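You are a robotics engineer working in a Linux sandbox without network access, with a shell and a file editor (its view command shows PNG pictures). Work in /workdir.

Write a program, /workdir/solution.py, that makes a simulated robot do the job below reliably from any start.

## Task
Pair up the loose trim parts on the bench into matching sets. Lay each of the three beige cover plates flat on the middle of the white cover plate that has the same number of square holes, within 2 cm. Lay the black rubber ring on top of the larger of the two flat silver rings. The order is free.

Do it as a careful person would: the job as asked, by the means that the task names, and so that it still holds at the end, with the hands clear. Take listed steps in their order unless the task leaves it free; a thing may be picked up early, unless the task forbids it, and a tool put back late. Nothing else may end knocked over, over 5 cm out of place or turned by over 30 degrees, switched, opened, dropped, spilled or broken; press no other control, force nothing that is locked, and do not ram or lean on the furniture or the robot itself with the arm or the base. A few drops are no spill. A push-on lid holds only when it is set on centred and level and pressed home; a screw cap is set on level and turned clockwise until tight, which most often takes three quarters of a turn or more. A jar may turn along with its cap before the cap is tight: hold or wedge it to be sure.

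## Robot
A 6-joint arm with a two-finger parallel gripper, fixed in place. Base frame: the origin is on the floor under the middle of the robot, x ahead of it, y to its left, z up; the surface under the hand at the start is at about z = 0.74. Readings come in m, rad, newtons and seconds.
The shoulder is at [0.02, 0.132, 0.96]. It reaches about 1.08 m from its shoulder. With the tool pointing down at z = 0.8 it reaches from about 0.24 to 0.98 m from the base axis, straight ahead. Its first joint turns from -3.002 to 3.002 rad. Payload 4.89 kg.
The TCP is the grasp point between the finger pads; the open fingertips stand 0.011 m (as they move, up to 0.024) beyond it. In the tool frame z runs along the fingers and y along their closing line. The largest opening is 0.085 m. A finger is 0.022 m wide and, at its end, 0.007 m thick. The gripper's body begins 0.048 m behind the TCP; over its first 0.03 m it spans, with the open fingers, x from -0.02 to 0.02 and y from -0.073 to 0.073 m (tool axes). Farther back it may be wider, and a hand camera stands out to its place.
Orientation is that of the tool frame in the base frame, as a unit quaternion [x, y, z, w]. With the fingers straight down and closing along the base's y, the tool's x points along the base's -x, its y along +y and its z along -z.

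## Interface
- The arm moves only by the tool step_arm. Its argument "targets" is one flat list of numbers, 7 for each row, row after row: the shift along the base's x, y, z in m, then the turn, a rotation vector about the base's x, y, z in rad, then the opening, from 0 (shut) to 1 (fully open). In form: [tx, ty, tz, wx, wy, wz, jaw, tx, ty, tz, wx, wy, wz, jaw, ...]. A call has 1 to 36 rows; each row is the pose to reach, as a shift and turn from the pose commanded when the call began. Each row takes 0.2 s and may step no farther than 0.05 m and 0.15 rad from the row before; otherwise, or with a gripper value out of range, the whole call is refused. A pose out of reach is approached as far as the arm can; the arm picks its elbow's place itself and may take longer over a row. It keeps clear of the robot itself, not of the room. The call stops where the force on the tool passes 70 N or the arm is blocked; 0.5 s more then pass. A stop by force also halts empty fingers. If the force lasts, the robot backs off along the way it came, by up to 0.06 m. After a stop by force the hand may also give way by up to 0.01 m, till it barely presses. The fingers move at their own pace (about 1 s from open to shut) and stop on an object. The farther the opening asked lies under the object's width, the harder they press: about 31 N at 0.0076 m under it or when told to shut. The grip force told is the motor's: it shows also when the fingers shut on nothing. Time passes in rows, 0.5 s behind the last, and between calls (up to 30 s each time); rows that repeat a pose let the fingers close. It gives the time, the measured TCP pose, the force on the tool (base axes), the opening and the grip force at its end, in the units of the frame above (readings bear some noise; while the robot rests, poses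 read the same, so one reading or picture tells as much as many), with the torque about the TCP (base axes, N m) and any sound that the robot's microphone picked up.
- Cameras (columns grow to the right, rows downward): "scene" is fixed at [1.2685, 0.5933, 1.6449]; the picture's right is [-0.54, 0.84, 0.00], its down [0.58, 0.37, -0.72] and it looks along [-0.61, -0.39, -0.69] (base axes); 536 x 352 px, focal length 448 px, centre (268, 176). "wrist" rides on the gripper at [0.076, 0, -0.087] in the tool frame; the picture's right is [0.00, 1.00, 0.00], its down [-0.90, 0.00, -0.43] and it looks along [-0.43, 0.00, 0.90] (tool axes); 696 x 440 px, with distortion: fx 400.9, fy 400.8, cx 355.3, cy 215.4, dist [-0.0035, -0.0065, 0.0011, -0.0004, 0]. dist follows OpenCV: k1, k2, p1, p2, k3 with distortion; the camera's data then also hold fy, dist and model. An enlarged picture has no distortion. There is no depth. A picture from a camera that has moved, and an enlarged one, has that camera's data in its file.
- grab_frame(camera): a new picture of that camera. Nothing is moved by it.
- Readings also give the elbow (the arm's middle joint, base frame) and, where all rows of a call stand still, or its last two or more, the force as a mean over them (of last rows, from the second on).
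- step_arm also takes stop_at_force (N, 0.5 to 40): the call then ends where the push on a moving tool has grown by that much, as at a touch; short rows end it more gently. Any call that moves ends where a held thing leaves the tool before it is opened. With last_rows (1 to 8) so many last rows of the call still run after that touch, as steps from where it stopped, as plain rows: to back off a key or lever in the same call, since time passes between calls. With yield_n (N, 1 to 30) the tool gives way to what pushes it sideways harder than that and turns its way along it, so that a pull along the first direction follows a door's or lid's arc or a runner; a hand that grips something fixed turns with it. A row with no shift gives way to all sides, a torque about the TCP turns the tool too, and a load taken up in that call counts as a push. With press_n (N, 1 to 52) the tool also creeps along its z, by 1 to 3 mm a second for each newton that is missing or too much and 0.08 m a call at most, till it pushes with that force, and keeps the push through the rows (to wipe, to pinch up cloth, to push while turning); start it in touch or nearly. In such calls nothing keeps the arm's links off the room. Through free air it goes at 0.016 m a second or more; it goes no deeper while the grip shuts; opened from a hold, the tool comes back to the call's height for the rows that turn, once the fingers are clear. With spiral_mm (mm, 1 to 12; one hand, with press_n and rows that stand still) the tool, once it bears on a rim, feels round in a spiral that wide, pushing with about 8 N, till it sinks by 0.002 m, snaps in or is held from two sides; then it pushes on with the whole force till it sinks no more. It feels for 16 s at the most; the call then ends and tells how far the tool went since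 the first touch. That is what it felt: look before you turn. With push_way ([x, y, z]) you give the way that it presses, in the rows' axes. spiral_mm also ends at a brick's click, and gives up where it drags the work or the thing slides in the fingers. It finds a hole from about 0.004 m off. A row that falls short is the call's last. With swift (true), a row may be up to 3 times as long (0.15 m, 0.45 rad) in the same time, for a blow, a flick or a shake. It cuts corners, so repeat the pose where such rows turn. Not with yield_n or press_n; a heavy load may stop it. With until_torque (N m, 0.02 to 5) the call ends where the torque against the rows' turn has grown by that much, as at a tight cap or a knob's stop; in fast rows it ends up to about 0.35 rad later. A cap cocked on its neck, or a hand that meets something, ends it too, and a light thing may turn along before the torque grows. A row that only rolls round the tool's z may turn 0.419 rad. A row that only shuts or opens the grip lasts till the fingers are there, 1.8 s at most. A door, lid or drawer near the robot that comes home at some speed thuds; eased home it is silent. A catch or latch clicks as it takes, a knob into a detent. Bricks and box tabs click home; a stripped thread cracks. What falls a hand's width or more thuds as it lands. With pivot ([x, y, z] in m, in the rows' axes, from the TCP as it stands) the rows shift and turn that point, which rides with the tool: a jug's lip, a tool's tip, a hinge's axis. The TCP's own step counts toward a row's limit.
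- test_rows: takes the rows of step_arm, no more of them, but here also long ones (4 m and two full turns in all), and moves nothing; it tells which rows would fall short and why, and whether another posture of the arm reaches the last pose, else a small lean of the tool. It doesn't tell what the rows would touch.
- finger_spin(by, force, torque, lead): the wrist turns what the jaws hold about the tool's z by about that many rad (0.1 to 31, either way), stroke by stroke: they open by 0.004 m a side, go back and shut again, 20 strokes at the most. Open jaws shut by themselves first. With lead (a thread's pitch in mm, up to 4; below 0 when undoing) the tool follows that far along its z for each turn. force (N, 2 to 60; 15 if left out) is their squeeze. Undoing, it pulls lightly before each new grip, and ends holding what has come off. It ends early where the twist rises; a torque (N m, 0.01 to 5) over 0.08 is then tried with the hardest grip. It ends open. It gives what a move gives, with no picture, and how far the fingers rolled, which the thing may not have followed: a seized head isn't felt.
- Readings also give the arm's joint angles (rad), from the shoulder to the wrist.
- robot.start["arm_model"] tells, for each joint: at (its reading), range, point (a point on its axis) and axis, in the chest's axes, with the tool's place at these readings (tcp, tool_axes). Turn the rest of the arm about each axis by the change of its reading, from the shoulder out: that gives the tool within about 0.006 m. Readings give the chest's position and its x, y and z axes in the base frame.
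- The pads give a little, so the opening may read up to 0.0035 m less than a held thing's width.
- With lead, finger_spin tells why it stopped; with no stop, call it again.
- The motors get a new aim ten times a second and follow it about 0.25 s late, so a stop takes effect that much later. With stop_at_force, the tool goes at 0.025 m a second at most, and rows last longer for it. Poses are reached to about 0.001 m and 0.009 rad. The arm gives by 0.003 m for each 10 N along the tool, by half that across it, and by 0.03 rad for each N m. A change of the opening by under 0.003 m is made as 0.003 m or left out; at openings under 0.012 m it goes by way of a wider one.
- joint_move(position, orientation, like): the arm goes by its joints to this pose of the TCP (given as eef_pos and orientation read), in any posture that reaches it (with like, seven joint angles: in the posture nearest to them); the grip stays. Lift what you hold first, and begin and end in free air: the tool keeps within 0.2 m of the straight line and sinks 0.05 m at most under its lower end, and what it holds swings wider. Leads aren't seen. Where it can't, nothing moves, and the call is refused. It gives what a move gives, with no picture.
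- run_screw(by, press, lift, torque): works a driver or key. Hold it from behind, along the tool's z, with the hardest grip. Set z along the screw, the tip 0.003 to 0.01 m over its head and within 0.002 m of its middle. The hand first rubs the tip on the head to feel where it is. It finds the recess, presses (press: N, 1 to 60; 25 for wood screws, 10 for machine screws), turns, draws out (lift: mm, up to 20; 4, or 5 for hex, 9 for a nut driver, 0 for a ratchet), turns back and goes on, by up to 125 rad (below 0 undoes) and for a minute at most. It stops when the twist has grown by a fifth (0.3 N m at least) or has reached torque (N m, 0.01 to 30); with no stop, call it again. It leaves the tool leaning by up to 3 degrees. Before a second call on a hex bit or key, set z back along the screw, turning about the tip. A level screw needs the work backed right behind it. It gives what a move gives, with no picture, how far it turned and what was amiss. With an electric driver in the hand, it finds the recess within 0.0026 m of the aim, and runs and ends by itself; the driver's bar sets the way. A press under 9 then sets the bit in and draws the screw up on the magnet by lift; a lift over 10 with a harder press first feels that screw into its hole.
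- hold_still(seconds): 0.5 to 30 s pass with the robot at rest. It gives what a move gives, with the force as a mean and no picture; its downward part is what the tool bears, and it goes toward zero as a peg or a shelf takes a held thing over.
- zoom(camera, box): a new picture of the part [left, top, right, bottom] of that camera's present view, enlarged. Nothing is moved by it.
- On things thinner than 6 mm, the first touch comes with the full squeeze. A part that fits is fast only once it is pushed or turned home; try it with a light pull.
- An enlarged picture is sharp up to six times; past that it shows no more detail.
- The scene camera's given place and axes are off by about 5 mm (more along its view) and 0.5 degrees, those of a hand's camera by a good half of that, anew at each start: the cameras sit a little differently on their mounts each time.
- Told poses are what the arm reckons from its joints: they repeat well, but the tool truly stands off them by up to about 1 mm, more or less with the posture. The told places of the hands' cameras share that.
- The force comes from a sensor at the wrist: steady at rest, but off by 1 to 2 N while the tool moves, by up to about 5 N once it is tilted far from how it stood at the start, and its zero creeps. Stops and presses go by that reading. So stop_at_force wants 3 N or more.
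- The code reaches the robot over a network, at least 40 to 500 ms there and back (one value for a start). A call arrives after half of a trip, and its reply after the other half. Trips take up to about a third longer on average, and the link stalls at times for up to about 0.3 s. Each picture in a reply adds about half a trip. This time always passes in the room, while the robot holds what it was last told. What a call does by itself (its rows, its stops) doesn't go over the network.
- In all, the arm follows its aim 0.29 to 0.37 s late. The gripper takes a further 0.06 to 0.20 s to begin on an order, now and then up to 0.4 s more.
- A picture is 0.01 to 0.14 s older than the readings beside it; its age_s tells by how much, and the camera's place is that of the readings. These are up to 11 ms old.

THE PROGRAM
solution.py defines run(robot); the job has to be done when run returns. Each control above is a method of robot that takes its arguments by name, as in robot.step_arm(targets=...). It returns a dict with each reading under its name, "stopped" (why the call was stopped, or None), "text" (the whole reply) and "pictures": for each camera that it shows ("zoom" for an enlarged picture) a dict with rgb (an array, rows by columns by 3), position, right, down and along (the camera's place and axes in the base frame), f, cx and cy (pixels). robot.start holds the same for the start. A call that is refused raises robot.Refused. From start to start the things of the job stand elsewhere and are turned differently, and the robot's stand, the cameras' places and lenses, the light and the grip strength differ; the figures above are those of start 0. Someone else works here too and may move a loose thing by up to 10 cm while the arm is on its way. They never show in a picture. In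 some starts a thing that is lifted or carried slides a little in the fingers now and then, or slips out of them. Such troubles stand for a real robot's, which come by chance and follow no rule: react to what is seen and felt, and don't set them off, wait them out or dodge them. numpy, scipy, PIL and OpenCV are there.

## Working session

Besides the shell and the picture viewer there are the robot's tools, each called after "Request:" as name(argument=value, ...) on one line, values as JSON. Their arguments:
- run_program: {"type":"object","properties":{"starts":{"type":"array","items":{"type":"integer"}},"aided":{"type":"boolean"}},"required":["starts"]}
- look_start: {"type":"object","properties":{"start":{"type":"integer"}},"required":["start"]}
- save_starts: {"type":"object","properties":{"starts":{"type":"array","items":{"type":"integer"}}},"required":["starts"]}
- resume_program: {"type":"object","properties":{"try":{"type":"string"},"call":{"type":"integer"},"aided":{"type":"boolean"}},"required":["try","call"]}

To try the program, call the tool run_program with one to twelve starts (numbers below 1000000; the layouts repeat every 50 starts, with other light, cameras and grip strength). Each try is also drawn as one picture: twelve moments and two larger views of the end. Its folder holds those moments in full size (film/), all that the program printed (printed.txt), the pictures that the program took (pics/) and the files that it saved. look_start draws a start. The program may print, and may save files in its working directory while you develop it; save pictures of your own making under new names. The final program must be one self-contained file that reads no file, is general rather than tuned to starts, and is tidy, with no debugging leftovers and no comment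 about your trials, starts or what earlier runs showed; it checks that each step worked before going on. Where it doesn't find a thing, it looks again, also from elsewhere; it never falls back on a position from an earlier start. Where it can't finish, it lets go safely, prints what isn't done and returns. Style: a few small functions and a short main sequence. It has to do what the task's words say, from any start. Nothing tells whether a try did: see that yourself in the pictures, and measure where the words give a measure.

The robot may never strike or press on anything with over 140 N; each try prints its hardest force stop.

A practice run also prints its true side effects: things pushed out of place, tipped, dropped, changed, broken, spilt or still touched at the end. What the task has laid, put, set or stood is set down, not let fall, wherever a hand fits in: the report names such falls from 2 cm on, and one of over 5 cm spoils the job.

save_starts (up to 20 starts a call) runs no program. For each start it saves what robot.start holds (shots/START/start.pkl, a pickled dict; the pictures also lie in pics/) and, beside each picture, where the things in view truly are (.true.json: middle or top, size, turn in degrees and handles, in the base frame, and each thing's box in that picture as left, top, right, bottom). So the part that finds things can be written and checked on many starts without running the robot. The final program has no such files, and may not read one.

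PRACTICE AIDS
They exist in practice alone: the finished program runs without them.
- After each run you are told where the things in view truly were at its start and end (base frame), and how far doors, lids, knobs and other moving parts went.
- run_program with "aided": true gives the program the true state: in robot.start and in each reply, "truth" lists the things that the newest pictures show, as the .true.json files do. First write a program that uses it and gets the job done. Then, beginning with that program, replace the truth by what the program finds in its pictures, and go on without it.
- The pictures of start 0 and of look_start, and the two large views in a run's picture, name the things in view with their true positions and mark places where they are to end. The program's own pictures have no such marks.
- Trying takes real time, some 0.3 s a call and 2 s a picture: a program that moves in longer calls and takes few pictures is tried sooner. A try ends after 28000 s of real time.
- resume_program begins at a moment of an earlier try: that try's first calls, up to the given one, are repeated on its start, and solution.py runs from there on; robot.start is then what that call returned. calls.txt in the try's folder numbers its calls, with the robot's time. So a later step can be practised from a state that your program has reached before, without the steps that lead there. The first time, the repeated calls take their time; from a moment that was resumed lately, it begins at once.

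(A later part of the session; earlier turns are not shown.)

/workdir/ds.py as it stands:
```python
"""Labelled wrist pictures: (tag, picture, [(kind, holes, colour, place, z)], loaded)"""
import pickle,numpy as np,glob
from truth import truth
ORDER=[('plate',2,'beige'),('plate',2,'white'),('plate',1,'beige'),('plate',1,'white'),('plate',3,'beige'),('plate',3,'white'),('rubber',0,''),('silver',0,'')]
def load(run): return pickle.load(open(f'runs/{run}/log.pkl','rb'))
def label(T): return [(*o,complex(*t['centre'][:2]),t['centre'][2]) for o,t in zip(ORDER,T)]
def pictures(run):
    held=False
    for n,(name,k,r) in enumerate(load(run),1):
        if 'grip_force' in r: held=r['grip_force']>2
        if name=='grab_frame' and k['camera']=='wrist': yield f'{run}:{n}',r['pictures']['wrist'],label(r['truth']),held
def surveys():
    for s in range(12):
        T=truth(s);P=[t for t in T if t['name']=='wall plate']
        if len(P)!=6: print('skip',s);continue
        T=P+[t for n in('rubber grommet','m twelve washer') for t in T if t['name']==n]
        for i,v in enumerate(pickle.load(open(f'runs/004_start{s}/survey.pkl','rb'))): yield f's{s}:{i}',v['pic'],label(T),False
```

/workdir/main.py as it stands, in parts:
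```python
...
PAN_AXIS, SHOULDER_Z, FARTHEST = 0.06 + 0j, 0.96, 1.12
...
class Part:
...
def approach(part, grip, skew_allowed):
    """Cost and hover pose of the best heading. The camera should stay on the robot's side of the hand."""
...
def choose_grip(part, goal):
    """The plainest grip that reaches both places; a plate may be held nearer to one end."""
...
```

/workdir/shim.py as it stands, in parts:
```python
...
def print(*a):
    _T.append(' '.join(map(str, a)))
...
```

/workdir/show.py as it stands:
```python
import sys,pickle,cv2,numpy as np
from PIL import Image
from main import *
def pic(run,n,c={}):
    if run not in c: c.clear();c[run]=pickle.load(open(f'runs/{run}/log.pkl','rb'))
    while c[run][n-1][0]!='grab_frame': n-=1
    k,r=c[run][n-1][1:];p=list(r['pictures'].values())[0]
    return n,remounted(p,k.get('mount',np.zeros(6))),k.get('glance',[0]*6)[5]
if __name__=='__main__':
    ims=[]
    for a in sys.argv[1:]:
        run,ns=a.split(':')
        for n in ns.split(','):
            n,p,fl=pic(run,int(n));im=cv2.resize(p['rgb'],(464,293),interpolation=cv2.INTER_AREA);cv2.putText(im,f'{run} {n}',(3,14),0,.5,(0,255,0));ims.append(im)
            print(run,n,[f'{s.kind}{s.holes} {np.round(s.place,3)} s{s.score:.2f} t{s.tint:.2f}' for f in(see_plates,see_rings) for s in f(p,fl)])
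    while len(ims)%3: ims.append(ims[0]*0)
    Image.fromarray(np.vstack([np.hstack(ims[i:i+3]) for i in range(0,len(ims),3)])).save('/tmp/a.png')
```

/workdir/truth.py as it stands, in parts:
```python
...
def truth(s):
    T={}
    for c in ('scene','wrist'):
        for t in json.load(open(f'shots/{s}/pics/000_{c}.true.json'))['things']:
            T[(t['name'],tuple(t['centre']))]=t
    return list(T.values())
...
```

View /tmp/a.png

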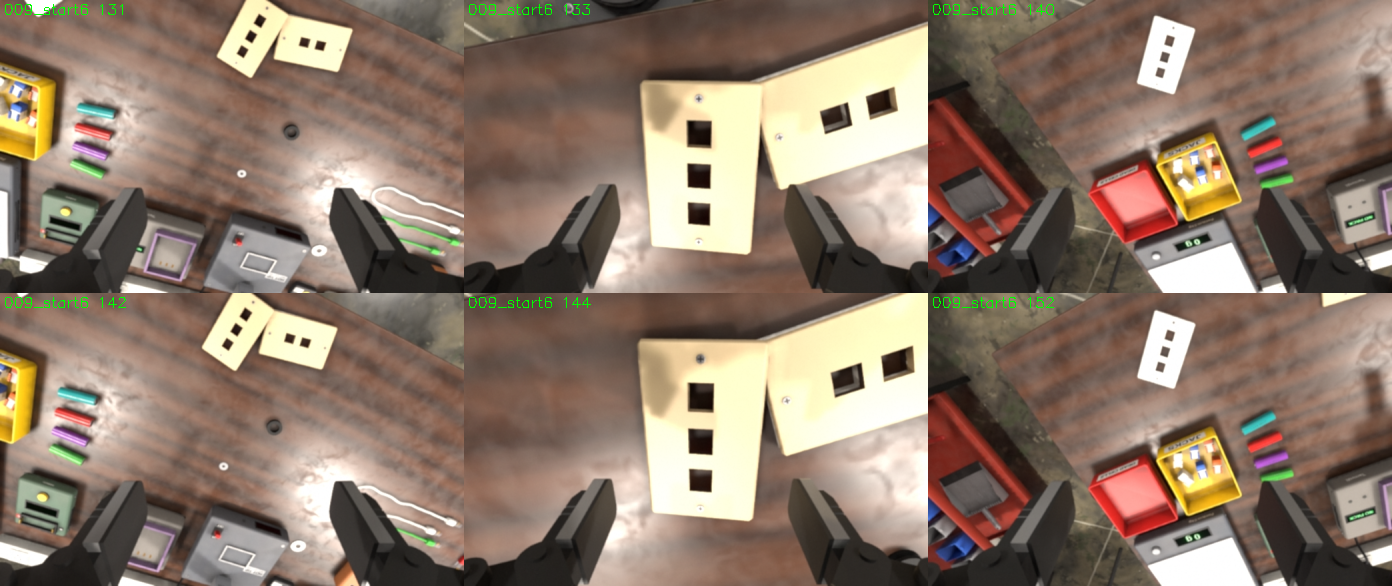

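Request:
run_program(starts=[76,78,80,83,84,62,58,66,68,51,69,74], aided=true)

```text
start 76: the program ran to its end; ended at 858 s after 428 calls; force stops 0; side effects: none; picture: runs/010_start76/film.png
truly, at the start (base frame, m): wall plate middle [0.744, -0.484, 0.743], turned 0.0 degrees; wall plate middle [0.792, -0.008, 0.743], turned 127.0 degrees; wall plate middle [0.998, -0.033, 0.743], turned 10.0 degrees; wall plate middle [0.799, 0.488, 0.743], turned 93.0 degrees; wall plate middle [0.86, 0.316, 0.743], turned -10.0 degrees; wall plate middle [0.802, -0.258, 0.743], turned 132.0 degrees; rubber grommet middle [0.921, -0.233, 0.745], turned 111.0 degrees; m twelve washer middle [0.964, 0.293, 0.741], turned 6.0 degrees
truly, at the end (base frame, m): wall plate middle [0.792, -0.007, 0.75], turned 127.0 degrees; wall plate middle [0.792, -0.008, 0.743], turned 127.0 degrees; wall plate middle [0.998, -0.033, 0.743], turned 10.0 degrees; wall plate middle [0.799, 0.488, 0.743], turned 93.0 degrees; wall plate middle [0.802, -0.257, 0.75], turned -49.0 degrees; wall plate middle [0.802, -0.258, 0.743], turned 132.0 degrees; rubber grommet middle [0.963, 0.293, 0.748], turned 144.0 degrees; m twelve washer middle [0.964, 0.293, 0.741], turned 6.0 degrees
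truly, parts that move: insert press handle slides from 0 (shut) to 62 (open) mm: -0 at the start, -0 to -0 on the way, -0 at the end; insert press power switch turns from -24 (shut) to 24 (open) degrees: -24 at the start, -24 to -24 on the way, -24 at the end; cable tester test button slides from 0 (shut) to 3 (open) mm: -0 at the start, -0 to -0 on the way, -0 at the end

start 78: the program ran to its end; ended at 521 s after 265 calls; force stops 0; side effects: none; picture: runs/010_start78/film.png
truly, at the start (base frame, m): wall plate middle [0.64, -0.374, 0.743], turned 0.0 degrees; wall plate middle [0.816, 0.135, 0.743], turned 171.0 degrees; wall plate middle [0.713, 0.094, 0.743], turned 10.0 degrees; wall plate middle [0.798, 0.627, 0.743], turned -176.0 degrees; wall plate middle [0.681, 0.463, 0.743], turned -10.0 degrees; wall plate middle [0.682, -0.206, 0.743], turned 96.0 degrees; rubber grommet middle [0.904, -0.178, 0.745], turned -78.0 degrees; m twelve washer middle [0.759, 0.383, 0.741], turned -62.0 degrees
truly, at the end (base frame, m): wall plate middle [0.816, 0.135, 0.75], turned 171.0 degrees; wall plate middle [0.816, 0.135, 0.743], turned 171.0 degrees; wall plate middle [0.799, 0.638, 0.75], turned -176.0 degrees; wall plate middle [0.8, 0.631, 0.743], turned -177.0 degrees; wall plate middle [0.683, -0.205, 0.75], turned -84.0 degrees; wall plate middle [0.682, -0.207, 0.743], turned 96.0 degrees; rubber grommet middle [0.757, 0.382, 0.748], turned -38.0 degrees; m twelve washer middle [0.759, 0.383, 0.741], turned -62.0 degrees
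truly, parts that move: insert press handle slides from 0 (shut) to 62 (open) mm: -0 at the start, -0 to -0 on the way, -0 at the end; insert press power switch turns from -24 (shut) to 24 (open) degrees: -24 at the start, -24 to -24 on the way, -24 at the end; white lead second plug latch tab turns from 0 (shut) to 7 (open) degrees: -0 at the start, -0 to -0 on the way, -0 at the end; cable tester test button slides from 0 (shut) to 3 (open) mm: -0 at the start, -0 to -0 on the way, -0 at the end; cable tester power switch turns from -24 (shut) to 24 (open) degrees: -24 at the start, -24 to -24 on the way, -24 at the end; white lead first plug latch tab turns from 0 (shut) to 7 (open) degrees: -0 at the start, -0 to -0 on the way, -0 at the end; green lead second plug latch tab turns from 0 (shut) to 7 (open) degrees: -0 at the start, -0 to -0 on the way, -0 at the end; green lead first plug latch tab turns from 0 (shut) to 7 (open) degrees: -0 at the start, -0 to -0 on the way, -0 at the end

start 80: the program ran to its end; ended at 395 s after 195 calls; force stops 0; side effects: none; picture: runs/010_start80/film.png
truly, at the start (base frame, m): wall plate middle [0.822, -0.37, 0.743], turned 0.0 degrees; wall plate middle [0.657, 0.004, 0.743], turned 114.0 degrees; wall plate middle [0.791, -0.044, 0.743], turned 10.0 degrees; wall plate middle [0.727, 0.707, 0.743], turned -110.0 degrees; wall plate middle [0.714, 0.223, 0.743], turned -10.0 degrees; wall plate middle [0.927, -0.078, 0.743], turned -18.0 degrees; rubber grommet middle [0.885, 0.03, 0.745], turned 161.0 degrees; m twelve washer middle [0.752, 0.134, 0.741], turned -169.0 degrees
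truly, at the end (base frame, m): wall plate middle [0.657, 0.003, 0.75], turned 114.0 degrees; wall plate middle [0.657, 0.004, 0.743], turned 114.0 degrees; wall plate middle [0.729, 0.708, 0.75], turned 100.0 degrees; wall plate middle [0.727, 0.707, 0.743], turned -110.0 degrees; wall plate middle [0.927, -0.077, 0.75], turned -19.0 degrees; wall plate middle [0.927, -0.078, 0.743], turned -19.0 degrees; rubber grommet middle [0.751, 0.133, 0.748], turned 170.0 degrees; m twelve washer middle [0.752, 0.134, 0.741], turned -169.0 degrees
truly, parts that move: insert press handle slides from 0 (shut) to 62 (open) mm: -0 at the start, -0 to -0 on the way, -0 at the end; insert press power switch turns from -24 (shut) to 24 (open) degrees: -24 at the start, -24 to -24 on the way, -24 at the end; white lead second plug latch tab turns from 0 (shut) to 7 (open) degrees: -0 at the start, -0 to -0 on the way, -0 at the end; white lead first plug latch tab turns from 0 (shut) to 7 (open) degrees: -0 at the start, -0 to -0 on the way, -0 at the end

start 83: the program ran to its end; ended at 265 s after 139 calls; force stops 0; side effects: none; picture: runs/010_start83/film.png
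truly, at the start (base frame, m): wall plate middle [0.76, -0.46, 0.743], turned 0.0 degrees; wall plate middle [0.713, 0.097, 0.743], turned -29.0 degrees; wall plate middle [0.872, -0.066, 0.743], turned 10.0 degrees; wall plate middle [0.76, 0.406, 0.743], turned -118.0 degrees; wall plate middle [0.856, 0.138, 0.743], turned -10.0 degrees; wall plate middle [0.748, -0.128, 0.743], turned -147.0 degrees; rubber grommet middle [0.982, 0.048, 0.744], turned -175.0 degrees; m twelve washer middle [0.965, 0.173, 0.741], turned -170.0 degrees
truly, at the end (base frame, m): wall plate middle [0.712, 0.095, 0.75], turned 151.0 degrees; wall plate middle [0.713, 0.097, 0.743], turned -29.0 degrees; wall plate middle [0.76, 0.405, 0.75], turned 62.0 degrees; wall plate middle [0.76, 0.406, 0.743], turned -118.0 degrees; wall plate middle [0.749, -0.131, 0.75], turned -146.0 degrees; wall plate middle [0.748, -0.128, 0.743], turned -147.0 degrees; rubber grommet middle [0.965, 0.171, 0.748], turned -168.0 degrees; m twelve washer middle [0.965, 0.173, 0.741], turned -170.0 degrees
truly, parts that move: insert press handle slides from 0 (shut) to 62 (open) mm: -0 at the start, -0 to -0 on the way, -0 at the end; insert press power switch turns from -24 (shut) to 24 (open) degrees: -24 at the start, -24 to -24 on the way, -24 at the end; white lead second plug latch tab turns from 0 (shut) to 7 (open) degrees: -0 at the start, -0 to -0 on the way, -0 at the end; cable tester test button slides from 0 (shut) to 3 (open) mm: -0 at the start, -0 to -0 on the way, -0 at the end; white lead first plug latch tab turns from 0 (shut) to 7 (open) degrees: -0 at the start, -0 to -0 on the way, -0 at the end

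start 84: the program ran to its end; ended at 289 s after 143 calls; force stops 0; side effects: none; picture: runs/010_start84/film.png
truly, at the start (base frame, m): wall plate middle [0.651, -0.457, 0.743], turned 0.0 degrees; wall plate middle [0.664, 0.114, 0.743], turned -167.0 degrees; wall plate middle [0.671, -0.169, 0.743], turned 10.0 degrees; wall plate middle [0.786, 0.46, 0.743], turned 57.0 degrees; wall plate middle [0.76, 0.289, 0.743], turned -10.0 degrees; wall plate middle [0.824, -0.224, 0.743], turned -53.0 degrees; rubber grommet middle [1.018, 0.009, 0.744], turned 148.0 degrees; m twelve washer middle [0.97, 0.198, 0.741], turned 93.0 degrees
truly, at the end (base frame, m): wall plate middle [0.664, 0.113, 0.75], turned 13.0 degrees; wall plate middle [0.664, 0.114, 0.743], turned -167.0 degrees; wall plate middle [0.786, 0.46, 0.75], turned 57.0 degrees; wall plate middle [0.786, 0.46, 0.743], turned 57.0 degrees; wall plate middle [0.824, -0.224, 0.75], turned -53.0 degrees; wall plate middle [0.824, -0.224, 0.743], turned -53.0 degrees; rubber grommet middle [0.968, 0.198, 0.748], turned 160.0 degrees; m twelve washer middle [0.97, 0.198, 0.741], turned 92.0 degrees; m six washer middle [0.89, 0.068, 0.741], turned -90.0 degrees
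truly, parts that move: white lead second plug latch tab turns from 0 (shut) to 7 (open) degrees: -0 at the start, -0 to -0 on the way, -0 at the end; white lead first plug latch tab turns from 0 (shut) to 7 (open) degrees: -0 at the start, -0 to -0 on the way, -0 at the end; cable tester test button slides from 0 (shut) to 3 (open) mm: -0 at the start, -0 to -0 on the way, -0 at the end; insert press power switch turns from -24 (shut) to 24 (open) degrees: -24 at the start, -24 to -24 on the way, -24 at the end; insert press handle slides from 0 (shut) to 62 (open) mm: -0 at the start, -0 to -0 on the way, -0 at the end

start 62: the program ran to its end; ended at 301 s after 148 calls; force stops 0; side effects: none; picture: runs/010_start62/film.png
truly, at the start (base frame, m): wall plate middle [0.735, -0.455, 0.743], turned 0.0 degrees; wall plate middle [0.657, 0.161, 0.743], turned -93.0 degrees; wall plate middle [0.765, -0.043, 0.743], turned 10.0 degrees; wall plate middle [0.659, 0.286, 0.743], turned -91.0 degrees; wall plate middle [0.774, 0.264, 0.743], turned -10.0 degrees; wall plate middle [0.684, -0.23, 0.743], turned -39.0 degrees; rubber grommet middle [0.802, -0.221, 0.744], turned 146.0 degrees; m twelve washer middle [0.769, 0.154, 0.741], turned -146.0 degrees
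truly, at the end (base frame, m): wall plate middle [0.655, 0.16, 0.75], turned 87.0 degrees; wall plate middle [0.657, 0.161, 0.743], turned -93.0 degrees; wall plate middle [0.658, 0.286, 0.75], turned 88.0 degrees; wall plate middle [0.659, 0.286, 0.743], turned -91.0 degrees; wall plate middle [0.685, -0.23, 0.75], turned -39.0 degrees; wall plate middle [0.684, -0.23, 0.743], turned -39.0 degrees; rubber grommet middle [0.767, 0.152, 0.748], turned 174.0 degrees; m twelve washer middle [0.769, 0.154, 0.741], turned -146.0 degrees
truly, parts that move: insert press handle slides from 0 (shut) to 62 (open) mm: -0 at the start, -0 to -0 on the way, -0 at the end; cable tester test button slides from 0 (shut) to 3 (open) mm: -0 at the start, -0 to -0 on the way, -0 at the end; insert press power switch turns from -24 (shut) to 24 (open) degrees: -24 at the start, -24 to -24 on the way, -24 at the end

start 58: the program ran to its end; ended at 420 s after 194 calls; force stops 0; side effects: none; picture: runs/010_start58/film.png
truly, at the start (base frame, m): wall plate middle [0.669, -0.512, 0.743], turned 0.0 degrees; wall plate middle [0.758, 0.073, 0.743], turned -36.0 degrees; wall plate middle [0.753, -0.237, 0.743], turned 10.0 degrees; wall plate middle [0.631, 0.355, 0.743], turned 42.0 degrees; wall plate middle [0.892, 0.259, 0.743], turned -10.0 degrees; wall plate middle [0.593, -0.259, 0.743], turned 149.0 degrees; rubber grommet middle [0.755, -0.068, 0.744], turned -156.0 degrees; m twelve washer middle [0.752, 0.22, 0.741], turned -149.0 degrees
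truly, at the end (base frame, m): wall plate middle [0.759, 0.075, 0.75], turned 144.0 degrees; wall plate middle [0.758, 0.073, 0.743], turned -36.0 degrees; wall plate middle [0.632, 0.356, 0.75], turned 42.0 degrees; wall plate middle [0.631, 0.355, 0.743], turned 42.0 degrees; wall plate middle [0.593, -0.249, 0.75], turned 149.0 degrees; wall plate middle [0.593, -0.259, 0.743], turned 149.0 degrees; rubber grommet middle [0.751, 0.22, 0.748], turned -131.0 degrees; m twelve washer middle [0.752, 0.22, 0.741], turned -149.0 degrees
truly, parts that move: insert press handle slides from 0 (shut) to 62 (open) mm: -0 at the start, -0 to -0 on the way, -0 at the end; insert press power switch turns from -24 (shut) to 24 (open) degrees: -24 at the start, -24 to -24 on the way, -24 at the end; cable tester test button slides from 0 (shut) to 3 (open) mm: -0 at the start, -0 to -0 on the way, -0 at the end

start 66: the program ran to its end; ended at 311 s after 154 calls; force stops 0; side effects: none; picture: runs/010_start66/film.png
truly, at the start (base frame, m): wall plate middle [0.73, -0.598, 0.743], turned 0.0 degrees; wall plate middle [0.773, 0.084, 0.743], turned -66.0 degrees; wall plate middle [0.824, -0.275, 0.743], turned 10.0 degrees; wall plate middle [0.687, 0.244, 0.743], turned -113.0 degrees; wall plate middle [0.936, 0.177, 0.743], turned -10.0 degrees; wall plate middle [0.653, -0.312, 0.743], turned 66.0 degrees; rubber grommet middle [0.807, -0.103, 0.745], turned 11.0 degrees; m twelve washer middle [0.994, 0.021, 0.741], turned -151.0 degrees
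truly, at the end (base frame, m): wall plate middle [0.773, 0.084, 0.75], turned 113.0 degrees; wall plate middle [0.773, 0.084, 0.743], turned -66.0 degrees; wall plate middle [0.686, 0.243, 0.75], turned 67.0 degrees; wall plate middle [0.687, 0.244, 0.743], turned -113.0 degrees; wall plate middle [0.652, -0.312, 0.75], turned -113.0 degrees; wall plate middle [0.653, -0.312, 0.743], turned 66.0 degrees; rubber grommet middle [0.992, 0.02, 0.748], turned 21.0 degrees; m twelve washer middle [0.994, 0.021, 0.741], turned -151.0 degrees; m six washer middle [0.89, -0.074, 0.741], turned -90.0 degrees
truly, parts that move: insert press handle slides from 0 (shut) to 62 (open) mm: -0 at the start, -0 to -0 on the way, -0 at the end; insert press power switch turns from -24 (shut) to 24 (open) degrees: -24 at the start, -24 to -24 on the way, -24 at the end

start 68: the program ran to its end; ended at 288 s after 142 calls; force stops 0; side effects: none; picture: runs/010_start68/film.png
truly, at the start (base frame, m): wall plate middle [0.683, -0.439, 0.743], turned 0.0 degrees; wall plate middle [0.732, 0.059, 0.743], turned 126.0 degrees; wall plate middle [0.913, -0.05, 0.743], turned 10.0 degrees; wall plate middle [0.732, 0.532, 0.743], turned 73.0 degrees; wall plate middle [0.76, 0.212, 0.743], turned -10.0 degrees; wall plate middle [0.966, -0.196, 0.743], turned -28.0 degrees; rubber grommet middle [0.91, 0.056, 0.745], turned 12.0 degrees; m twelve washer middle [0.914, 0.114, 0.741], turned -151.0 degrees
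truly, at the end (base frame, m): wall plate middle [0.734, 0.061, 0.75], turned 127.0 degrees; wall plate middle [0.732, 0.059, 0.743], turned 126.0 degrees; wall plate middle [0.734, 0.532, 0.75], turned 73.0 degrees; wall plate middle [0.732, 0.532, 0.743], turned 73.0 degrees; wall plate middle [0.967, -0.196, 0.75], turned -28.0 degrees; wall plate middle [0.966, -0.196, 0.743], turned -28.0 degrees; rubber grommet middle [0.912, 0.115, 0.748], turned 16.0 degrees; m twelve washer middle [0.914, 0.114, 0.741], turned -151.0 degrees
truly, parts that move: insert press handle slides from 0 (shut) to 62 (open) mm: -0 at the start, -0 to -0 on the way, -0 at the end; insert press power switch turns from -24 (shut) to 24 (open) degrees: -24 at the start, -24 to -24 on the way, -24 at the end

start 51: the program ran to its end; ended at 303 s after 143 calls; force stops 0; side effects: none; picture: runs/010_start51/film.png
truly, at the start (base frame, m): wall plate middle [0.693, -0.478, 0.743], turned 0.0 degrees; wall plate middle [0.683, 0.098, 0.743], turned -76.0 degrees; wall plate middle [0.873, -0.099, 0.743], turned 10.0 degrees; wall plate middle [0.702, 0.396, 0.743], turned -40.0 degrees; wall plate middle [0.82, 0.222, 0.743], turned -10.0 degrees; wall plate middle [0.696, -0.31, 0.743], turned 132.0 degrees; rubber grommet middle [0.813, 0.053, 0.745], turned -60.0 degrees; m twelve washer middle [1.005, -0.013, 0.741], turned -121.0 degrees
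truly, at the end (base frame, m): wall plate middle [0.682, 0.1, 0.75], turned 104.0 degrees; wall plate middle [0.683, 0.098, 0.743], turned -76.0 degrees; wall plate middle [0.7, 0.398, 0.75], turned 140.0 degrees; wall plate middle [0.702, 0.396, 0.743], turned -40.0 degrees; wall plate middle [0.695, -0.309, 0.75], turned -48.0 degrees; wall plate middle [0.696, -0.31, 0.743], turned 132.0 degrees; rubber grommet middle [1.004, -0.013, 0.748], turned -65.0 degrees; m twelve washer middle [1.005, -0.013, 0.741], turned -121.0 degrees; m six washer middle [0.938, 0.03, 0.741], turned -90.0 degrees
truly, parts that move: insert press handle slides from 0 (shut) to 62 (open) mm: -0 at the start, -0 to -0 on the way, -0 at the end; insert press power switch turns from -24 (shut) to 24 (open) degrees: -24 at the start, -24 to -24 on the way, -24 at the end; cable tester test button slides from 0 (shut) to 3 (open) mm: -0 at the start, -0 to -0 on the way, -0 at the end

start 69: the program ran to its end; ended at 296 s after 138 calls; force stops 0; side effects: none; picture: runs/010_start69/film.png
truly, at the start (base frame, m): wall plate middle [0.746, -0.513, 0.743], turned 0.0 degrees; wall plate middle [0.658, 0.144, 0.743], turned -108.0 degrees; wall plate middle [0.663, -0.047, 0.743], turned 10.0 degrees; wall plate middle [0.678, 0.291, 0.743], turned -174.0 degrees; wall plate middle [0.852, 0.183, 0.743], turned -10.0 degrees; wall plate middle [0.647, -0.321, 0.743], turned -95.0 degrees; rubber grommet middle [1.027, -0.067, 0.744], turned 64.0 degrees; m twelve washer middle [0.757, 0.222, 0.741], turned -107.0 degrees
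truly, at the end (base frame, m): wall plate middle [0.657, 0.143, 0.75], turned 72.0 degrees; wall plate middle [0.658, 0.144, 0.743], turned -108.0 degrees; wall plate middle [0.677, 0.291, 0.75], turned -173.0 degrees; wall plate middle [0.678, 0.291, 0.743], turned -174.0 degrees; wall plate middle [0.647, -0.321, 0.75], turned -95.0 degrees; wall plate middle [0.647, -0.321, 0.743], turned -95.0 degrees; rubber grommet middle [0.756, 0.221, 0.748], turned 86.0 degrees; m twelve washer middle [0.757, 0.222, 0.741], turned -106.0 degrees
truly, parts that move: insert press power switch turns from -24 (shut) to 24 (open) degrees: -24 at the start, -24 to -24 on the way, -24 at the end; insert press handle slides from 0 (shut) to 62 (open) mm: -0 at the start, -0 to -0 on the way, -0 at the end; cell tester test button slides from 0 (shut) to 3 (open) mm: -0 at the start, -0 to -0 on the way, -0 at the end; green lead first plug latch tab turns from 0 (shut) to 7 (open) degrees: -0 at the start, -0 to -0 on the way, -0 at the end; cable tester test button slides from 0 (shut) to 3 (open) mm: -0 at the start, -0 to -0 on the way, -0 at the end

start 74: the program ran to its end; ended at 368 s after 170 calls; force stops 0; side effects: none; picture: runs/010_start74/film.png
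truly, at the start (base frame, m): wall plate middle [0.815, -0.537, 0.743], turned 0.0 degrees; wall plate middle [0.626, 0.108, 0.743], turned -1.0 degrees; wall plate middle [0.659, -0.09, 0.743], turned 10.0 degrees; wall plate middle [0.769, 0.449, 0.743], turned 56.0 degrees; wall plate middle [0.835, 0.207, 0.743], turned -10.0 degrees; wall plate middle [0.795, -0.228, 0.743], turned 61.0 degrees; rubber grommet middle [0.772, -0.043, 0.745], turned 39.0 degrees; m twelve washer middle [0.937, 0.228, 0.741], turned 117.0 degrees
truly, at the end (base frame, m): wall plate middle [0.628, 0.109, 0.75], turned 179.0 degrees; wall plate middle [0.626, 0.108, 0.743], turned -1.0 degrees; wall plate middle [0.771, 0.449, 0.75], turned 55.0 degrees; wall plate middle [0.769, 0.449, 0.743], turned 56.0 degrees; wall plate middle [0.797, -0.227, 0.75], turned -119.0 degrees; wall plate middle [0.795, -0.228, 0.743], turned 61.0 degrees; rubber grommet middle [0.935, 0.228, 0.748], turned 139.0 degrees; m twelve washer middle [0.937, 0.228, 0.741], turned 117.0 degrees
truly, parts that move: insert press handle slides from 0 (shut) to 62 (open) mm: -0 at the start, -0 to -0 on the way, -0 at the end; white lead first plug latch tab turns from 0 (shut) to 7 (open) degrees: -0 at the start, -0 to -0 on the way, -0 at the end; cable tester test button slides from 0 (shut) to 3 (open) mm: -0 at the start, -0 to -0 on the way, -0 at the end; insert press power switch turns from -24 (shut) to 24 (open) degrees: -24 at the start, -24 to -24 on the way, -24 at the end
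```

```bash
cd /workdir; python rep.py 010 | cut -c1-230 | sed 's/np.float64//g' | grep -v 'moved 3[45]'
```

```text
== 010_start51 calls 143 t=303 ['6 [ 2.7  2.2 -4.1] [ 0.08 -0.07 -0.04] 0.31'] parts 8
     end mm [2.8, 2.2, 1.4, 1.0] z [0.75, 0.75, 0.75, 0.748] tilt [0, 0, 0, 0] glance err med 1.4 worst [(2.2, 55), (2.2, 123)] missed [116, 138]
== 010_start58 calls 194 t=420 ['6 [ 0.4  0.7 -1.3] [0.06 0.33 0.01] 0.28'] parts 8
     1 x The beige 1-hole plate: it slipped out of the fingers.
     1 x The beige 3-hole plate: it slipped out of the fingers.
     end mm [1.4, 2.2, 10.0, 1.0] z [0.75, 0.75, 0.75, 0.748] tilt [0, 0, 0, 0] glance err med 2.0 worst [(3.1, 171), (5.6, 128)] missed [87, 130, 146]
     moved 56 step_arm ('plate', 1, 'beige') (0.753-0.237j) (0.744-0.239j) hand [ 0.75 -0.24  0.76] [ 0.75 -0.24  0.81]
     moved 86 step_arm ('plate', 2, 'beige') (0.669-0.512j) (0.721-0.533j) hand [ 0.56 -0.42  1.13] [ 0.67 -0.51  0.8 ]
     moved 87 grab_frame ('plate', 2, 'beige') (0.721-0.533j) (0.736-0.538j) hand [ 0.67 -0.51  0.8 ] [ 0.67 -0.51  0.8 ]
== 010_start62 calls 148 t=301 ['6 [ 1.1  4.4 -2.2] [-0.38  0.04  0.16] 0.44'] parts 8
     1 x The beige 1-hole plate: the fingers did not get round it.
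     end mm [1.0, 2.2, 1.0, 2.8] z [0.75, 0.75, 0.75, 0.748] tilt [0, 0, 0, 0] glance err med 1.25 worst [(3.7, 147), (3.9, 111)] missed []
     moved 36 step_arm ('plate', 1, 'beige') (0.765-0.043j) (0.708-0.038j) hand [ 0.77 -0.04  0.81] [ 0.77 -0.04  0.76]
== 010_start66 calls 154 t=311 ['6 [-2.9  1.2  1.7] [-0.09  0.3   0.04] 0.27'] parts 8
     1 x The beige 1-hole plate: it slipped out of the fingers.
     end mm [1.4, 0.0, 1.0, 2.2] z [0.75, 0.75, 0.75, 0.748] tilt [0, 0, 0, 0] glance err med 1.2 worst [(3.0, 131), (3.5, 151)] missed []
== 010_start68 calls 142 t=288 ['6 [-2.   0.5 -3.6] [ 0.11 -0.07 -0.05] 0.39'] parts 8
     end mm [2.0, 2.8, 1.0, 2.2] z [0.75, 0.75, 0.75, 0.748] tilt [0, 0, 0, 0] glance err med 1.5 worst [(3.8, 117), (4.3, 139)] missed [115, 137]
== 010_start69 calls 138 t=296 ['6 [-0.6  0.9 -9.4] [-0.05  0.18 -0.03] 0.38'] parts 8
     end mm [1.0, 1.4, 0.0, 1.4] z [0.75, 0.75, 0.75, 0.748] tilt [0, 0, 0, 0] glance err med 1.3 worst [(2.5, 91), (2.5, 93)] missed []
== 010_start74 calls 170 t=367 ['6 [ 3.6  0.1 -1.8] [-0.33  0.14  0.07] 0.93'] parts 8
     2 x The rubber ring: it slipped out of the fingers.
     end mm [2.0, 2.2, 2.2, 2.0] z [0.75, 0.75, 0.75, 0.748] tilt [0, 0, 0, 0] glance err med 2.6 worst [(3.9, 116), (3.9, 169)] missed []
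== 010_start76 calls 428 t=858 ['6 [-1.1  0.3  1. ] [ 0.08  0.05 -0.04] 0.34'] parts 8
     48 x The beige 1-hole plate: out of the arm's reach.
     1 x Not done: the beige 1-hole plate on the white 1-hole plate.
     end mm [557.7, 1.0, 1.0, 1.0] z [0.743, 0.75, 0.75, 0.748] tilt [0, 0, 0, 0] glance err med 1.1 worst [(3.4, 338), (5.5, 425)] missed []
== 010_start78 calls 265 t=521 ['6 [-2.9  3.1 -5.3] [0.07 0.31 0.02] 0.48'] parts 8
     2 x sticks out 1
     2 x not paired plate 1
     2 x The beige 3-hole plate: it slipped out of the fingers.
     end mm [7.1, 0.0, 2.2, 2.2] z [0.75, 0.75, 0.75, 0.748] tilt [0, 0, 0, 0] glance err med 1.3 worst [(6.1, 262), (12.3, 228)] missed [83, 85, 87, 106, 108, 168, 170, 172, 174, 222, 224, 226, 245]
== 010_start80 calls 195 t=394 ['6 [ 2.6 -0.3 -5.1] [-0.38  0.05 -0.07] 0.26'] parts 8
     1 x The beige 2-hole plate: it slipped out of the fingers.
     2 x The beige 3-hole plate: it slipped out of the fingers.
     end mm [2.2, 1.0, 1.0, 1.4] z [0.75, 0.75, 0.75, 0.748] tilt [0, 0, 0, 0] glance err med 1.1 worst [(4.6, 192), (5.0, 172)] missed [126, 128, 130, 132]
     moved 33 step_arm ('plate', 1, 'beige') (0.791-0.044j) (0.796+0.009j) hand [ 0.66 -0.04  1.13] [ 0.79 -0.04  0.81]
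== 010_start83 calls 139 t=265 ['6 [-0.1  0.5 -1.6] [-0.19  0.08 -0.1 ] 0.29'] parts 8
     end mm [1.0, 2.2, 3.2, 2.0] z [0.75, 0.75, 0.75, 0.748] tilt [0, 0, 0, 0] glance err med 1.7 worst [(4.8, 116), (4.9, 136)] missed []
== 010_start84 calls 143 t=289 ['6 [ 1.7 -2.3 -5.6] [ 0.11  0.   -0.12] 0.27'] parts 8
     end mm [0.0, 1.0, 0.0, 2.0] z [0.75, 0.75, 0.75, 0.748] tilt [0, 0, 0, 0] glance err med 1.3 worst [(3.3, 120), (3.4, 142)] missed []
     moved 33 step_arm ('plate', 1, 'beige') (0.671-0.169j) (0.7-0.129j) hand [ 0.54 -0.13  1.13] [ 0.67 -0.17  0.8 ]
```

```bash
cd /workdir; grep -v '^  \[[0-9]*\] t=' runs/010_start78/trace.txt | cut -c1-130 | sed 's/np.float64//g' | sed -n '9,75p'; python show.py 010_start78:45,83,85,87,106,168,172,228,245 | cut -c1-200
```

```text
  mount 6 [-2.9  3.1 -5.3] [0.07 0.31 0.02] 0.48
  [63] glance plate1 True (0.7979+0.6278j) 93.8 partner (0.7115+0.0993j)
  [65] glance plate1b True (0.7138+0.0942j) 100.1 partner (0.7979+0.6278j)
  [67] glance plate1b True (0.713+0.0943j) 100.0 partner (0.7979+0.6278j)
  grip lean 25 ahead -0.000 floor 0.0
  [75] glance plate1 False (0.7979+0.6278j) 93.8 partner (0.798+0.6267j)
  [81] glance plate1b True (0.7968+0.6271j) 93.8 partner (0.7979+0.6278j)
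sticks out 1
not paired plate 1
  [83] glance plate1 False (0.7979+0.6278j) 93.8 partner (0.7993+0.629j)
  [85] glance plate1 False (0.7979+0.6278j) 93.8 partner (0.8026+0.6277j)
  [87] glance plate1 False (0.7979+0.6278j) 93.8 partner (0.7986+0.6314j)
  [89] glance plate1 True (0.7991+0.6298j) 94.0 partner (0.7986+0.6314j)
  [91] glance plate1b True (0.7966+0.6267j) 93.9 partner (0.7991+0.6298j)
  [93] glance plate1b True (0.7982+0.623j) 93.9 partner (0.7991+0.6298j)
  grip lean 25 ahead -0.015 floor 0.0065
  [100] glance plate1 False (0.7991+0.6298j) 94.0 partner (0.8006+0.6147j)
  [106] glance plate1b False (0.7995+0.6299j) 94.2 partner (0.7975+0.6342j)
  [108] glance plate1b False (0.7995+0.6299j) 94.2 partner (0.7975+0.6342j)
  [110] glance plate1b True (0.7978+0.6346j) 94.0 partner (0.7975+0.6342j)
  [112] glance plate1b True (0.7982+0.6352j) 94.3 partner (0.7975+0.6342j)
  [115] glance plate2 True (0.8161+0.1355j) 81.3 partner (0.6389-0.3639j)
  [117] glance plate2b True (0.6407-0.3743j) 90.0 partner (0.8161+0.1355j)
  [119] glance plate2b True (0.6404-0.3742j) 90.0 partner (0.8161+0.1355j)
  grip lean 0 ahead 0.000 floor 0.0
  [127] glance plate2 False (0.8161+0.1355j) 81.3 partner (0.8162+0.1354j)
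  [133] glance plate2b True (0.8159+0.1358j) 81.3 partner (0.8161+0.1355j)
  [135] glance plate2b True (0.8168+0.1348j) 81.4 partner (0.8161+0.1355j)
  [138] glance plate3 True (0.6822-0.206j) 6.2 partner (0.6758+0.4672j)
  [140] glance plate3b True (0.6815+0.4637j) 79.9 partner (0.6822-0.206j)
  [142] glance plate3b True (0.6813+0.4636j) 80.0 partner (0.6822-0.206j)
  grip lean 0 ahead 0.000 floor 0.0
The beige 3-hole plate: it slipped out of the fingers.
  [153] glance plate3 True (0.6823-0.2057j) 6.0 partner (0.6821+0.3043j)
  [155] glance plate3b True (0.69+0.3534j) 72.0 partner (0.6823-0.2057j)
  [157] glance plate3b True (0.6899+0.3533j) 72.1 partner (0.6823-0.2057j)
  grip lean 0 ahead 0.000 floor 0.0
The beige 3-hole plate: it slipped out of the fingers.
  [168] glance plate3 False (0.6823-0.2057j) 6.0 partner (0.6845-0.2047j)
  [170] glance plate3 False (0.6823-0.2057j) 6.0 partner (0.6835-0.2058j)
  [172] glance plate3 False (0.6823-0.2057j) 6.0 partner (0.6852-0.2041j)
  [174] glance plate3 False (0.6823-0.2057j) 6.0 partner (0.6867-0.2045j)
  [176] glance plate3b True (0.6846-0.2045j) 5.9 partner (0.6823-0.2057j)
  [178] glance plate3b True (0.6816-0.2044j) 6.0 partner (0.6823-0.2057j)
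  grip lean 0 ahead 0.000 floor 0.0065
  [185] glance plate3 False (0.6823-0.2057j) 6.0 partner (0.682-0.2056j)
  [191] glance plate3b True (0.682-0.2046j) 6.0 partner (0.6823-0.2057j)
  [193] glance plate3b True (0.6819-0.205j) 5.9 partner (0.6823-0.2057j)
  [196] glance silver0 True (0.7603+0.3853j) 0.0 partner (0.9043-0.1726j)
  [198] glance rubber0 True (0.9011-0.1763j) 0.0 partner (0.7603+0.3853j)
  [200] glance rubber0 True (0.9068-0.1791j) 0.0 partner (0.7603+0.3853j)
  grip lean 25 ahead -0.003 floor 0.0
  [208] glance silver0 True (0.7603+0.3837j) 0.0 partner (0.7577+0.3845j)
  [215] glance rubber0 True (0.7602+0.386j) 0.0 partner (0.7603+0.3837j)
  [217] glance rubber0 True (0.7603+0.3835j) 0.0 partner (0.7603+0.3837j)
  [220] glance plate1b True (0.7971+0.6344j) 93.8 partner (0.7975+0.6342j)
sticks out 1
not paired plate 1
  [222] glance plate1 False (0.7975+0.6342j) 93.7 partner (0.7995+0.6374j)
  [224] glance plate1 False (0.7975+0.6342j) 93.7 partner (0.8032+0.6357j)
  [226] glance plate1 False (0.7975+0.6342j) 93.7 partner (0.7991+0.6399j)
  [228] glance plate1 True (0.7998+0.6393j) 93.6 partner (0.7991+0.6399j)
  [230] glance plate1b True (0.7972+0.6339j) 93.6 partner (0.7998+0.6393j)
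  [232] glance plate1b True (0.7981+0.6345j) 94.3 partner (0.7998+0.6393j)
  grip lean 25 ahead -0.015 floor 0.0065
  [239] glance plate1 False (0.7998+0.6393j) 93.6 partner (0.8003+0.6242j)
  [245] glance plate1b False (0.7994+0.6394j) 93.5 partner (0.7998+0.6393j)
010_start78 45 ['plate3 (0.673+0.466j) s0.82 t0.12', 'plate3 (0.673+0.466j) s0.82 t0.12', 'plate1 (0.789+0.629j) s0.52 t0.00', 'silver0 (0.751+0.387j) s0.98 t0.00']
010_start78 83 ['plate3 (0.681+0.463j) s0.93 t0.24', 'plate1 (0.799+0.629j) s0.68 t0.11', 'silver0 (0.76+0.383j) s0.98 t0.00']
010_start78 85 ['plate3 (0.681+0.464j) s0.93 t0.35', 'plate1 (0.803+0.628j) s0.88 t0.30', 'silver0 (0.76+0.383j) s0.97 t0.00']
010_start78 87 ['plate3 (0.681+0.463j) s0.92 t0.24', 'plate1 (0.799+0.631j) s0.87 t0.18', 'silver0 (0.759+0.384j) s0.97 t0.00']
010_start78 106 ['plate3 (0.68+0.464j) s0.93 t0.19', 'plate3 (0.68+0.464j) s0.93 t0.19', 'plate1 (0.797+0.634j) s0.52 t0.06', 'silver0 (0.758+0.384j) s0.98 t0.00']
010_start78 168 ['plate3 (0.684-0.205j) s0.86 t0.16', 'rubber0 (0.907-0.178j) s0.79 t0.00']
010_start78 172 ['plate3 (0.685-0.204j) s0.87 t0.16', 'plate1 (0.966-0.407j) s0.42 t0.57']
010_start78 228 ['plate1 (0.8+0.639j) s0.44 t0.01', 'rubber0 (0.76+0.382j) s0.70 t0.00']
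010_start78 245 ['rubber0 (0.756+0.384j) s0.68 t0.00']
```

View /tmp/a.png

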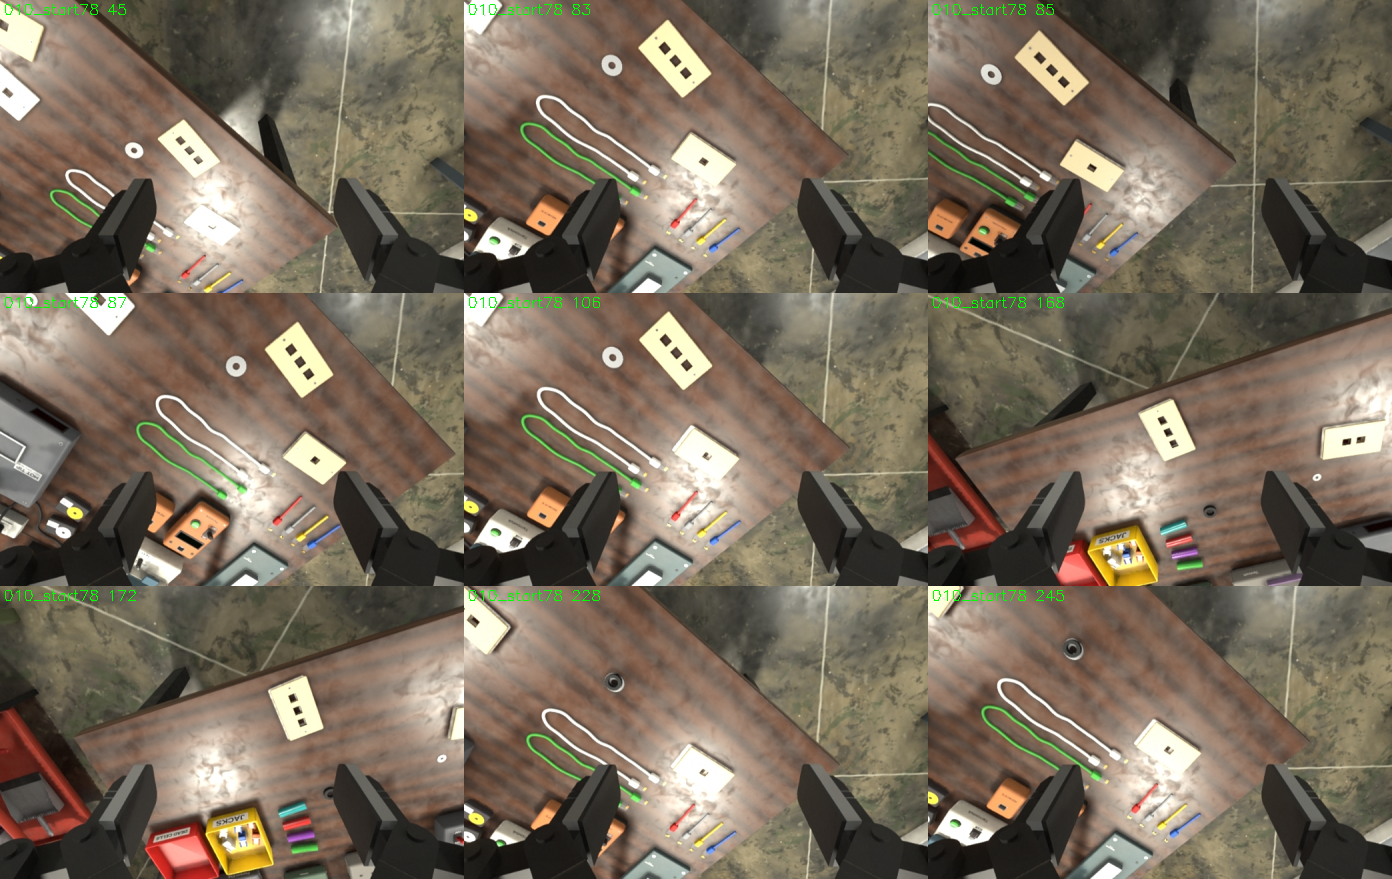

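```bash
cd /workdir; cat truth.py; cat ds.py | head -40; ls shots | tr '\n' ' '
```

```text
import json,pickle,numpy as np
def truth(s):
    T={}
    for c in ('scene','wrist'):
        for t in json.load(open(f'shots/{s}/pics/000_{c}.true.json'))['things']:
            T[(t['name'],tuple(t['centre']))]=t
    return list(T.values())
def start(s): return pickle.load(open(f'shots/{s}/start.pkl','rb'))
"""Labelled wrist pictures: (tag, picture, [(kind, holes, colour, place, z)], loaded)"""
import pickle,numpy as np,glob
from truth import truth
ORDER=[('plate',2,'beige'),('plate',2,'white'),('plate',1,'beige'),('plate',1,'white'),('plate',3,'beige'),('plate',3,'white'),('rubber',0,''),('silver',0,'')]
def load(run): return pickle.load(open(f'runs/{run}/log.pkl','rb'))
def label(T): return [(*o,complex(*t['centre'][:2]),t['centre'][2]) for o,t in zip(ORDER,T)]
def pictures(run):
    held=False
    for n,(name,k,r) in enumerate(load(run),1):
        if 'grip_force' in r: held=r['grip_force']>2
        if name=='grab_frame' and k['camera']=='wrist': yield f'{run}:{n}',r['pictures']['wrist'],label(r['truth']),held
def surveys():
    for s in range(12):
        T=truth(s);P=[t for t in T if t['name']=='wall plate']
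        if len(P)!=6: print('skip',s);continue
        T=P+[t for n in('rubber grommet','m twelve washer') for t in T if t['name']==n]
        for i,v in enumerate(pickle.load(open(f'runs/004_start{s}/survey.pkl','rb'))): yield f's{s}:{i}',v['pic'],label(T),False
0 1 10 11 12 13 14 15 16 17 18 19 2 20 21 22 23 24 25 26 27 28 29 3 30 31 32 33 34 35 4 5 6 7 8 9 
```

```bash
cd /workdir; cat > reachall.py <<'E'
from main import *
from truth import truth
for s in range(36):
    T=truth(s);P=[t for t in T if t['name']=='wall plate']
    R=[t for n in('rubber grommet','m twelve washer') for t in T if t['name']==n]
    if len(P)!=6 or len(R)!=2: print(s,'skip',len(P),len(R));continue
    out=[]
    key=[k for k in P[0] if 'turn' in k or 'yaw' in k][0]
    mk=lambda t,k:Part(k,complex(*t['centre'][:2]),np.radians(t[key]+90),1)
    for a,b in ((mk(P[0],'plate'),mk(P[1],'plate')),(mk(P[2],'plate'),mk(P[3],'plate')),(mk(P[4],'plate'),mk(P[5],'plate')),(mk(R[0],'rubber'),mk(R[1],'silver'))):
        try: g=choose_grip(a,b); h=approach(b,g,True)[1].heading; r=f'{np.degrees(g.lean):.0f}/{g.ahead*100:.0f}'+(f'/skew{np.degrees(np.arcsin(abs(np.sin(h-b.turn)))):.0f}' if a.kind=='plate' and abs(np.sin(h-b.turn))>.01 else '')
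        except Trouble: r='XXX'
        out.append(f'{abs(a.place-PAN_AXIS):.2f}>{abs(b.place-PAN_AXIS):.2f} {r}')
    print(s,' | '.join(out))
E
python reachall.py
```

```text
0 0.74>0.64 0/0 | 0.59>0.86 0/0 | 0.72>0.81 0/0 | 0.81>0.81 25/-0
1 0.79>0.63 0/0 | 0.82>0.75 0/0 | 0.79>0.71 0/0 | 0.75>0.95 25/-0
2 0.75>0.63 0/0 | 0.76>0.81 0/0 | 0.73>0.75 0/0 | 0.88>0.88 25/-0
3 0.83>0.76 0/0 | 0.64>0.79 0/0 | 0.63>0.80 0/0 | 0.94>0.73 25/-0
4 0.80>0.60 0/0 | 0.58>0.80 0/0 | 0.76>0.78 0/0 | 0.82>0.74 25/-0
5 0.93>0.61 10/0 | 0.70>0.77 0/0 | 0.76>0.72 0/0 | 0.86>0.63 25/-0
6 0.50>0.40 0/0 | 0.56>0.87 0/0 | 0.56>0.41 0/0 | 0.55>0.88 25/-0
7 0.72>0.58 0/0 | 0.73>0.88 0/0 | 0.71>0.82 0/0 | 0.59>0.88 25/-0
8 0.80>0.70 0/0 | 0.73>0.67 0/0 | 0.87>0.59 0/0 | 0.70>0.73 25/-0
9 0.77>0.59 0/0 | 0.70>0.86 0/0 | 0.76>0.65 0/0 | 0.70>0.88 25/-0
10 0.96>0.72 20/0 | 0.79>0.89 0/0 | 0.73>0.80 0/0 | 0.92>1.00 25/-0
11 0.74>0.60 0/0 | 0.70>0.81 0/0 | 0.85>0.63 0/0 | 0.82>0.90 25/-0
12 0.81>0.62 0/0 | 0.71>0.66 0/0 | 0.76>0.67 0/0 | 0.77>0.73 25/-0
13 0.84>0.67 0/0 | 0.62>0.85 0/0 | 0.72>0.85 0/0 | 0.85>0.88 25/-0
14 0.85>0.73 0/0 | 0.61>0.90 0/0 | 0.71>0.63 0/0 | 0.80>0.82 25/-0
15 0.79>0.62 0/0 | 0.73>0.80 0/0 | 0.79>0.73 0/0 | 0.84>0.89 25/-0
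16 0.90>0.72 0/0 | 0.81>0.67 0/0 | 0.89>0.67 0/0 | 0.75>0.93 25/-0
17 0.90>0.75 0/0 | 0.92>0.97 15/-1 | 0.95>0.86 30/-2 | 0.89>0.87 25/-0
18 0.76>0.67 0/0 | 0.85>0.86 0/0 | 0.73>0.93 15/-1 | 0.85>0.86 25/-0
19 0.86>0.62 0/0 | 0.60>0.68 0/0 | 0.81>0.67 0/0 | 0.97>0.73 25/-0
20 0.81>0.57 0/0 | 0.44>0.68 0/0 | 0.47>0.50 0/0 | 0.56>0.89 25/-0
21 0.74>0.72 0/0 | 0.63>0.87 0/0 | 0.81>0.74 0/0 | 0.91>0.85 25/-0
22 0.70>0.64 0/0 | 0.54>0.78 0/0 | 0.77>0.71 0/0 | 0.84>0.58 25/-0
23 0.78>0.67 0/0 | 0.77>0.90 0/0 | 0.80>0.61 0/0 | 0.77>0.75 25/-0
24 0.93>0.58 5/-1 | 0.61>0.84 0/0 | 0.80>0.77 0/0 | 0.71>0.91 25/-0
25 0.70>0.62 0/0 | 0.80>0.81 0/0 | 0.76>0.65 0/0 | 0.83>0.86 25/-0
26 0.84>0.73 0/0 | 0.94>0.89 XXX | 0.86>0.79 0/0 | 0.89>0.95 25/-0
27 0.80>0.69 0/0 | 0.65>0.82 0/0 | 0.67>0.75 0/0 | 0.93>0.86 25/-0
28 0.69>0.77 0/0 | 0.66>0.97 25/-0 | 0.77>0.66 0/0 | 0.86>0.80 25/-0
29 0.88>0.79 0/0 | 0.88>0.90 0/0 | 0.72>0.73 0/0 | 0.83>0.89 25/-0
30 0.85>0.60 0/0 | 0.73>0.97 20/0/skew30 | 0.69>0.87 0/0 | 0.83>0.70 25/-0
31 0.77>0.68 0/0 | 0.85>0.88 0/0 | 0.74>0.67 0/0 | 0.94>1.01 30/-1
32 0.76>0.56 0/0 | 0.57>0.66 0/0 | 0.73>0.60 0/0 | 0.86>0.60 25/-0
33 0.84>0.66 0/0 | 0.81>0.81 0/0 | 0.81>0.70 0/0 | 0.92>0.92 25/-0
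34 0.75>0.61 0/0 | 0.63>0.86 0/0 | 0.76>0.80 0/0 | 0.96>0.93 25/-0
35 0.86>0.56 0/0 | 0.68>0.78 0/0 | 0.71>0.76 0/0 | 0.90>0.89 25/-0
```

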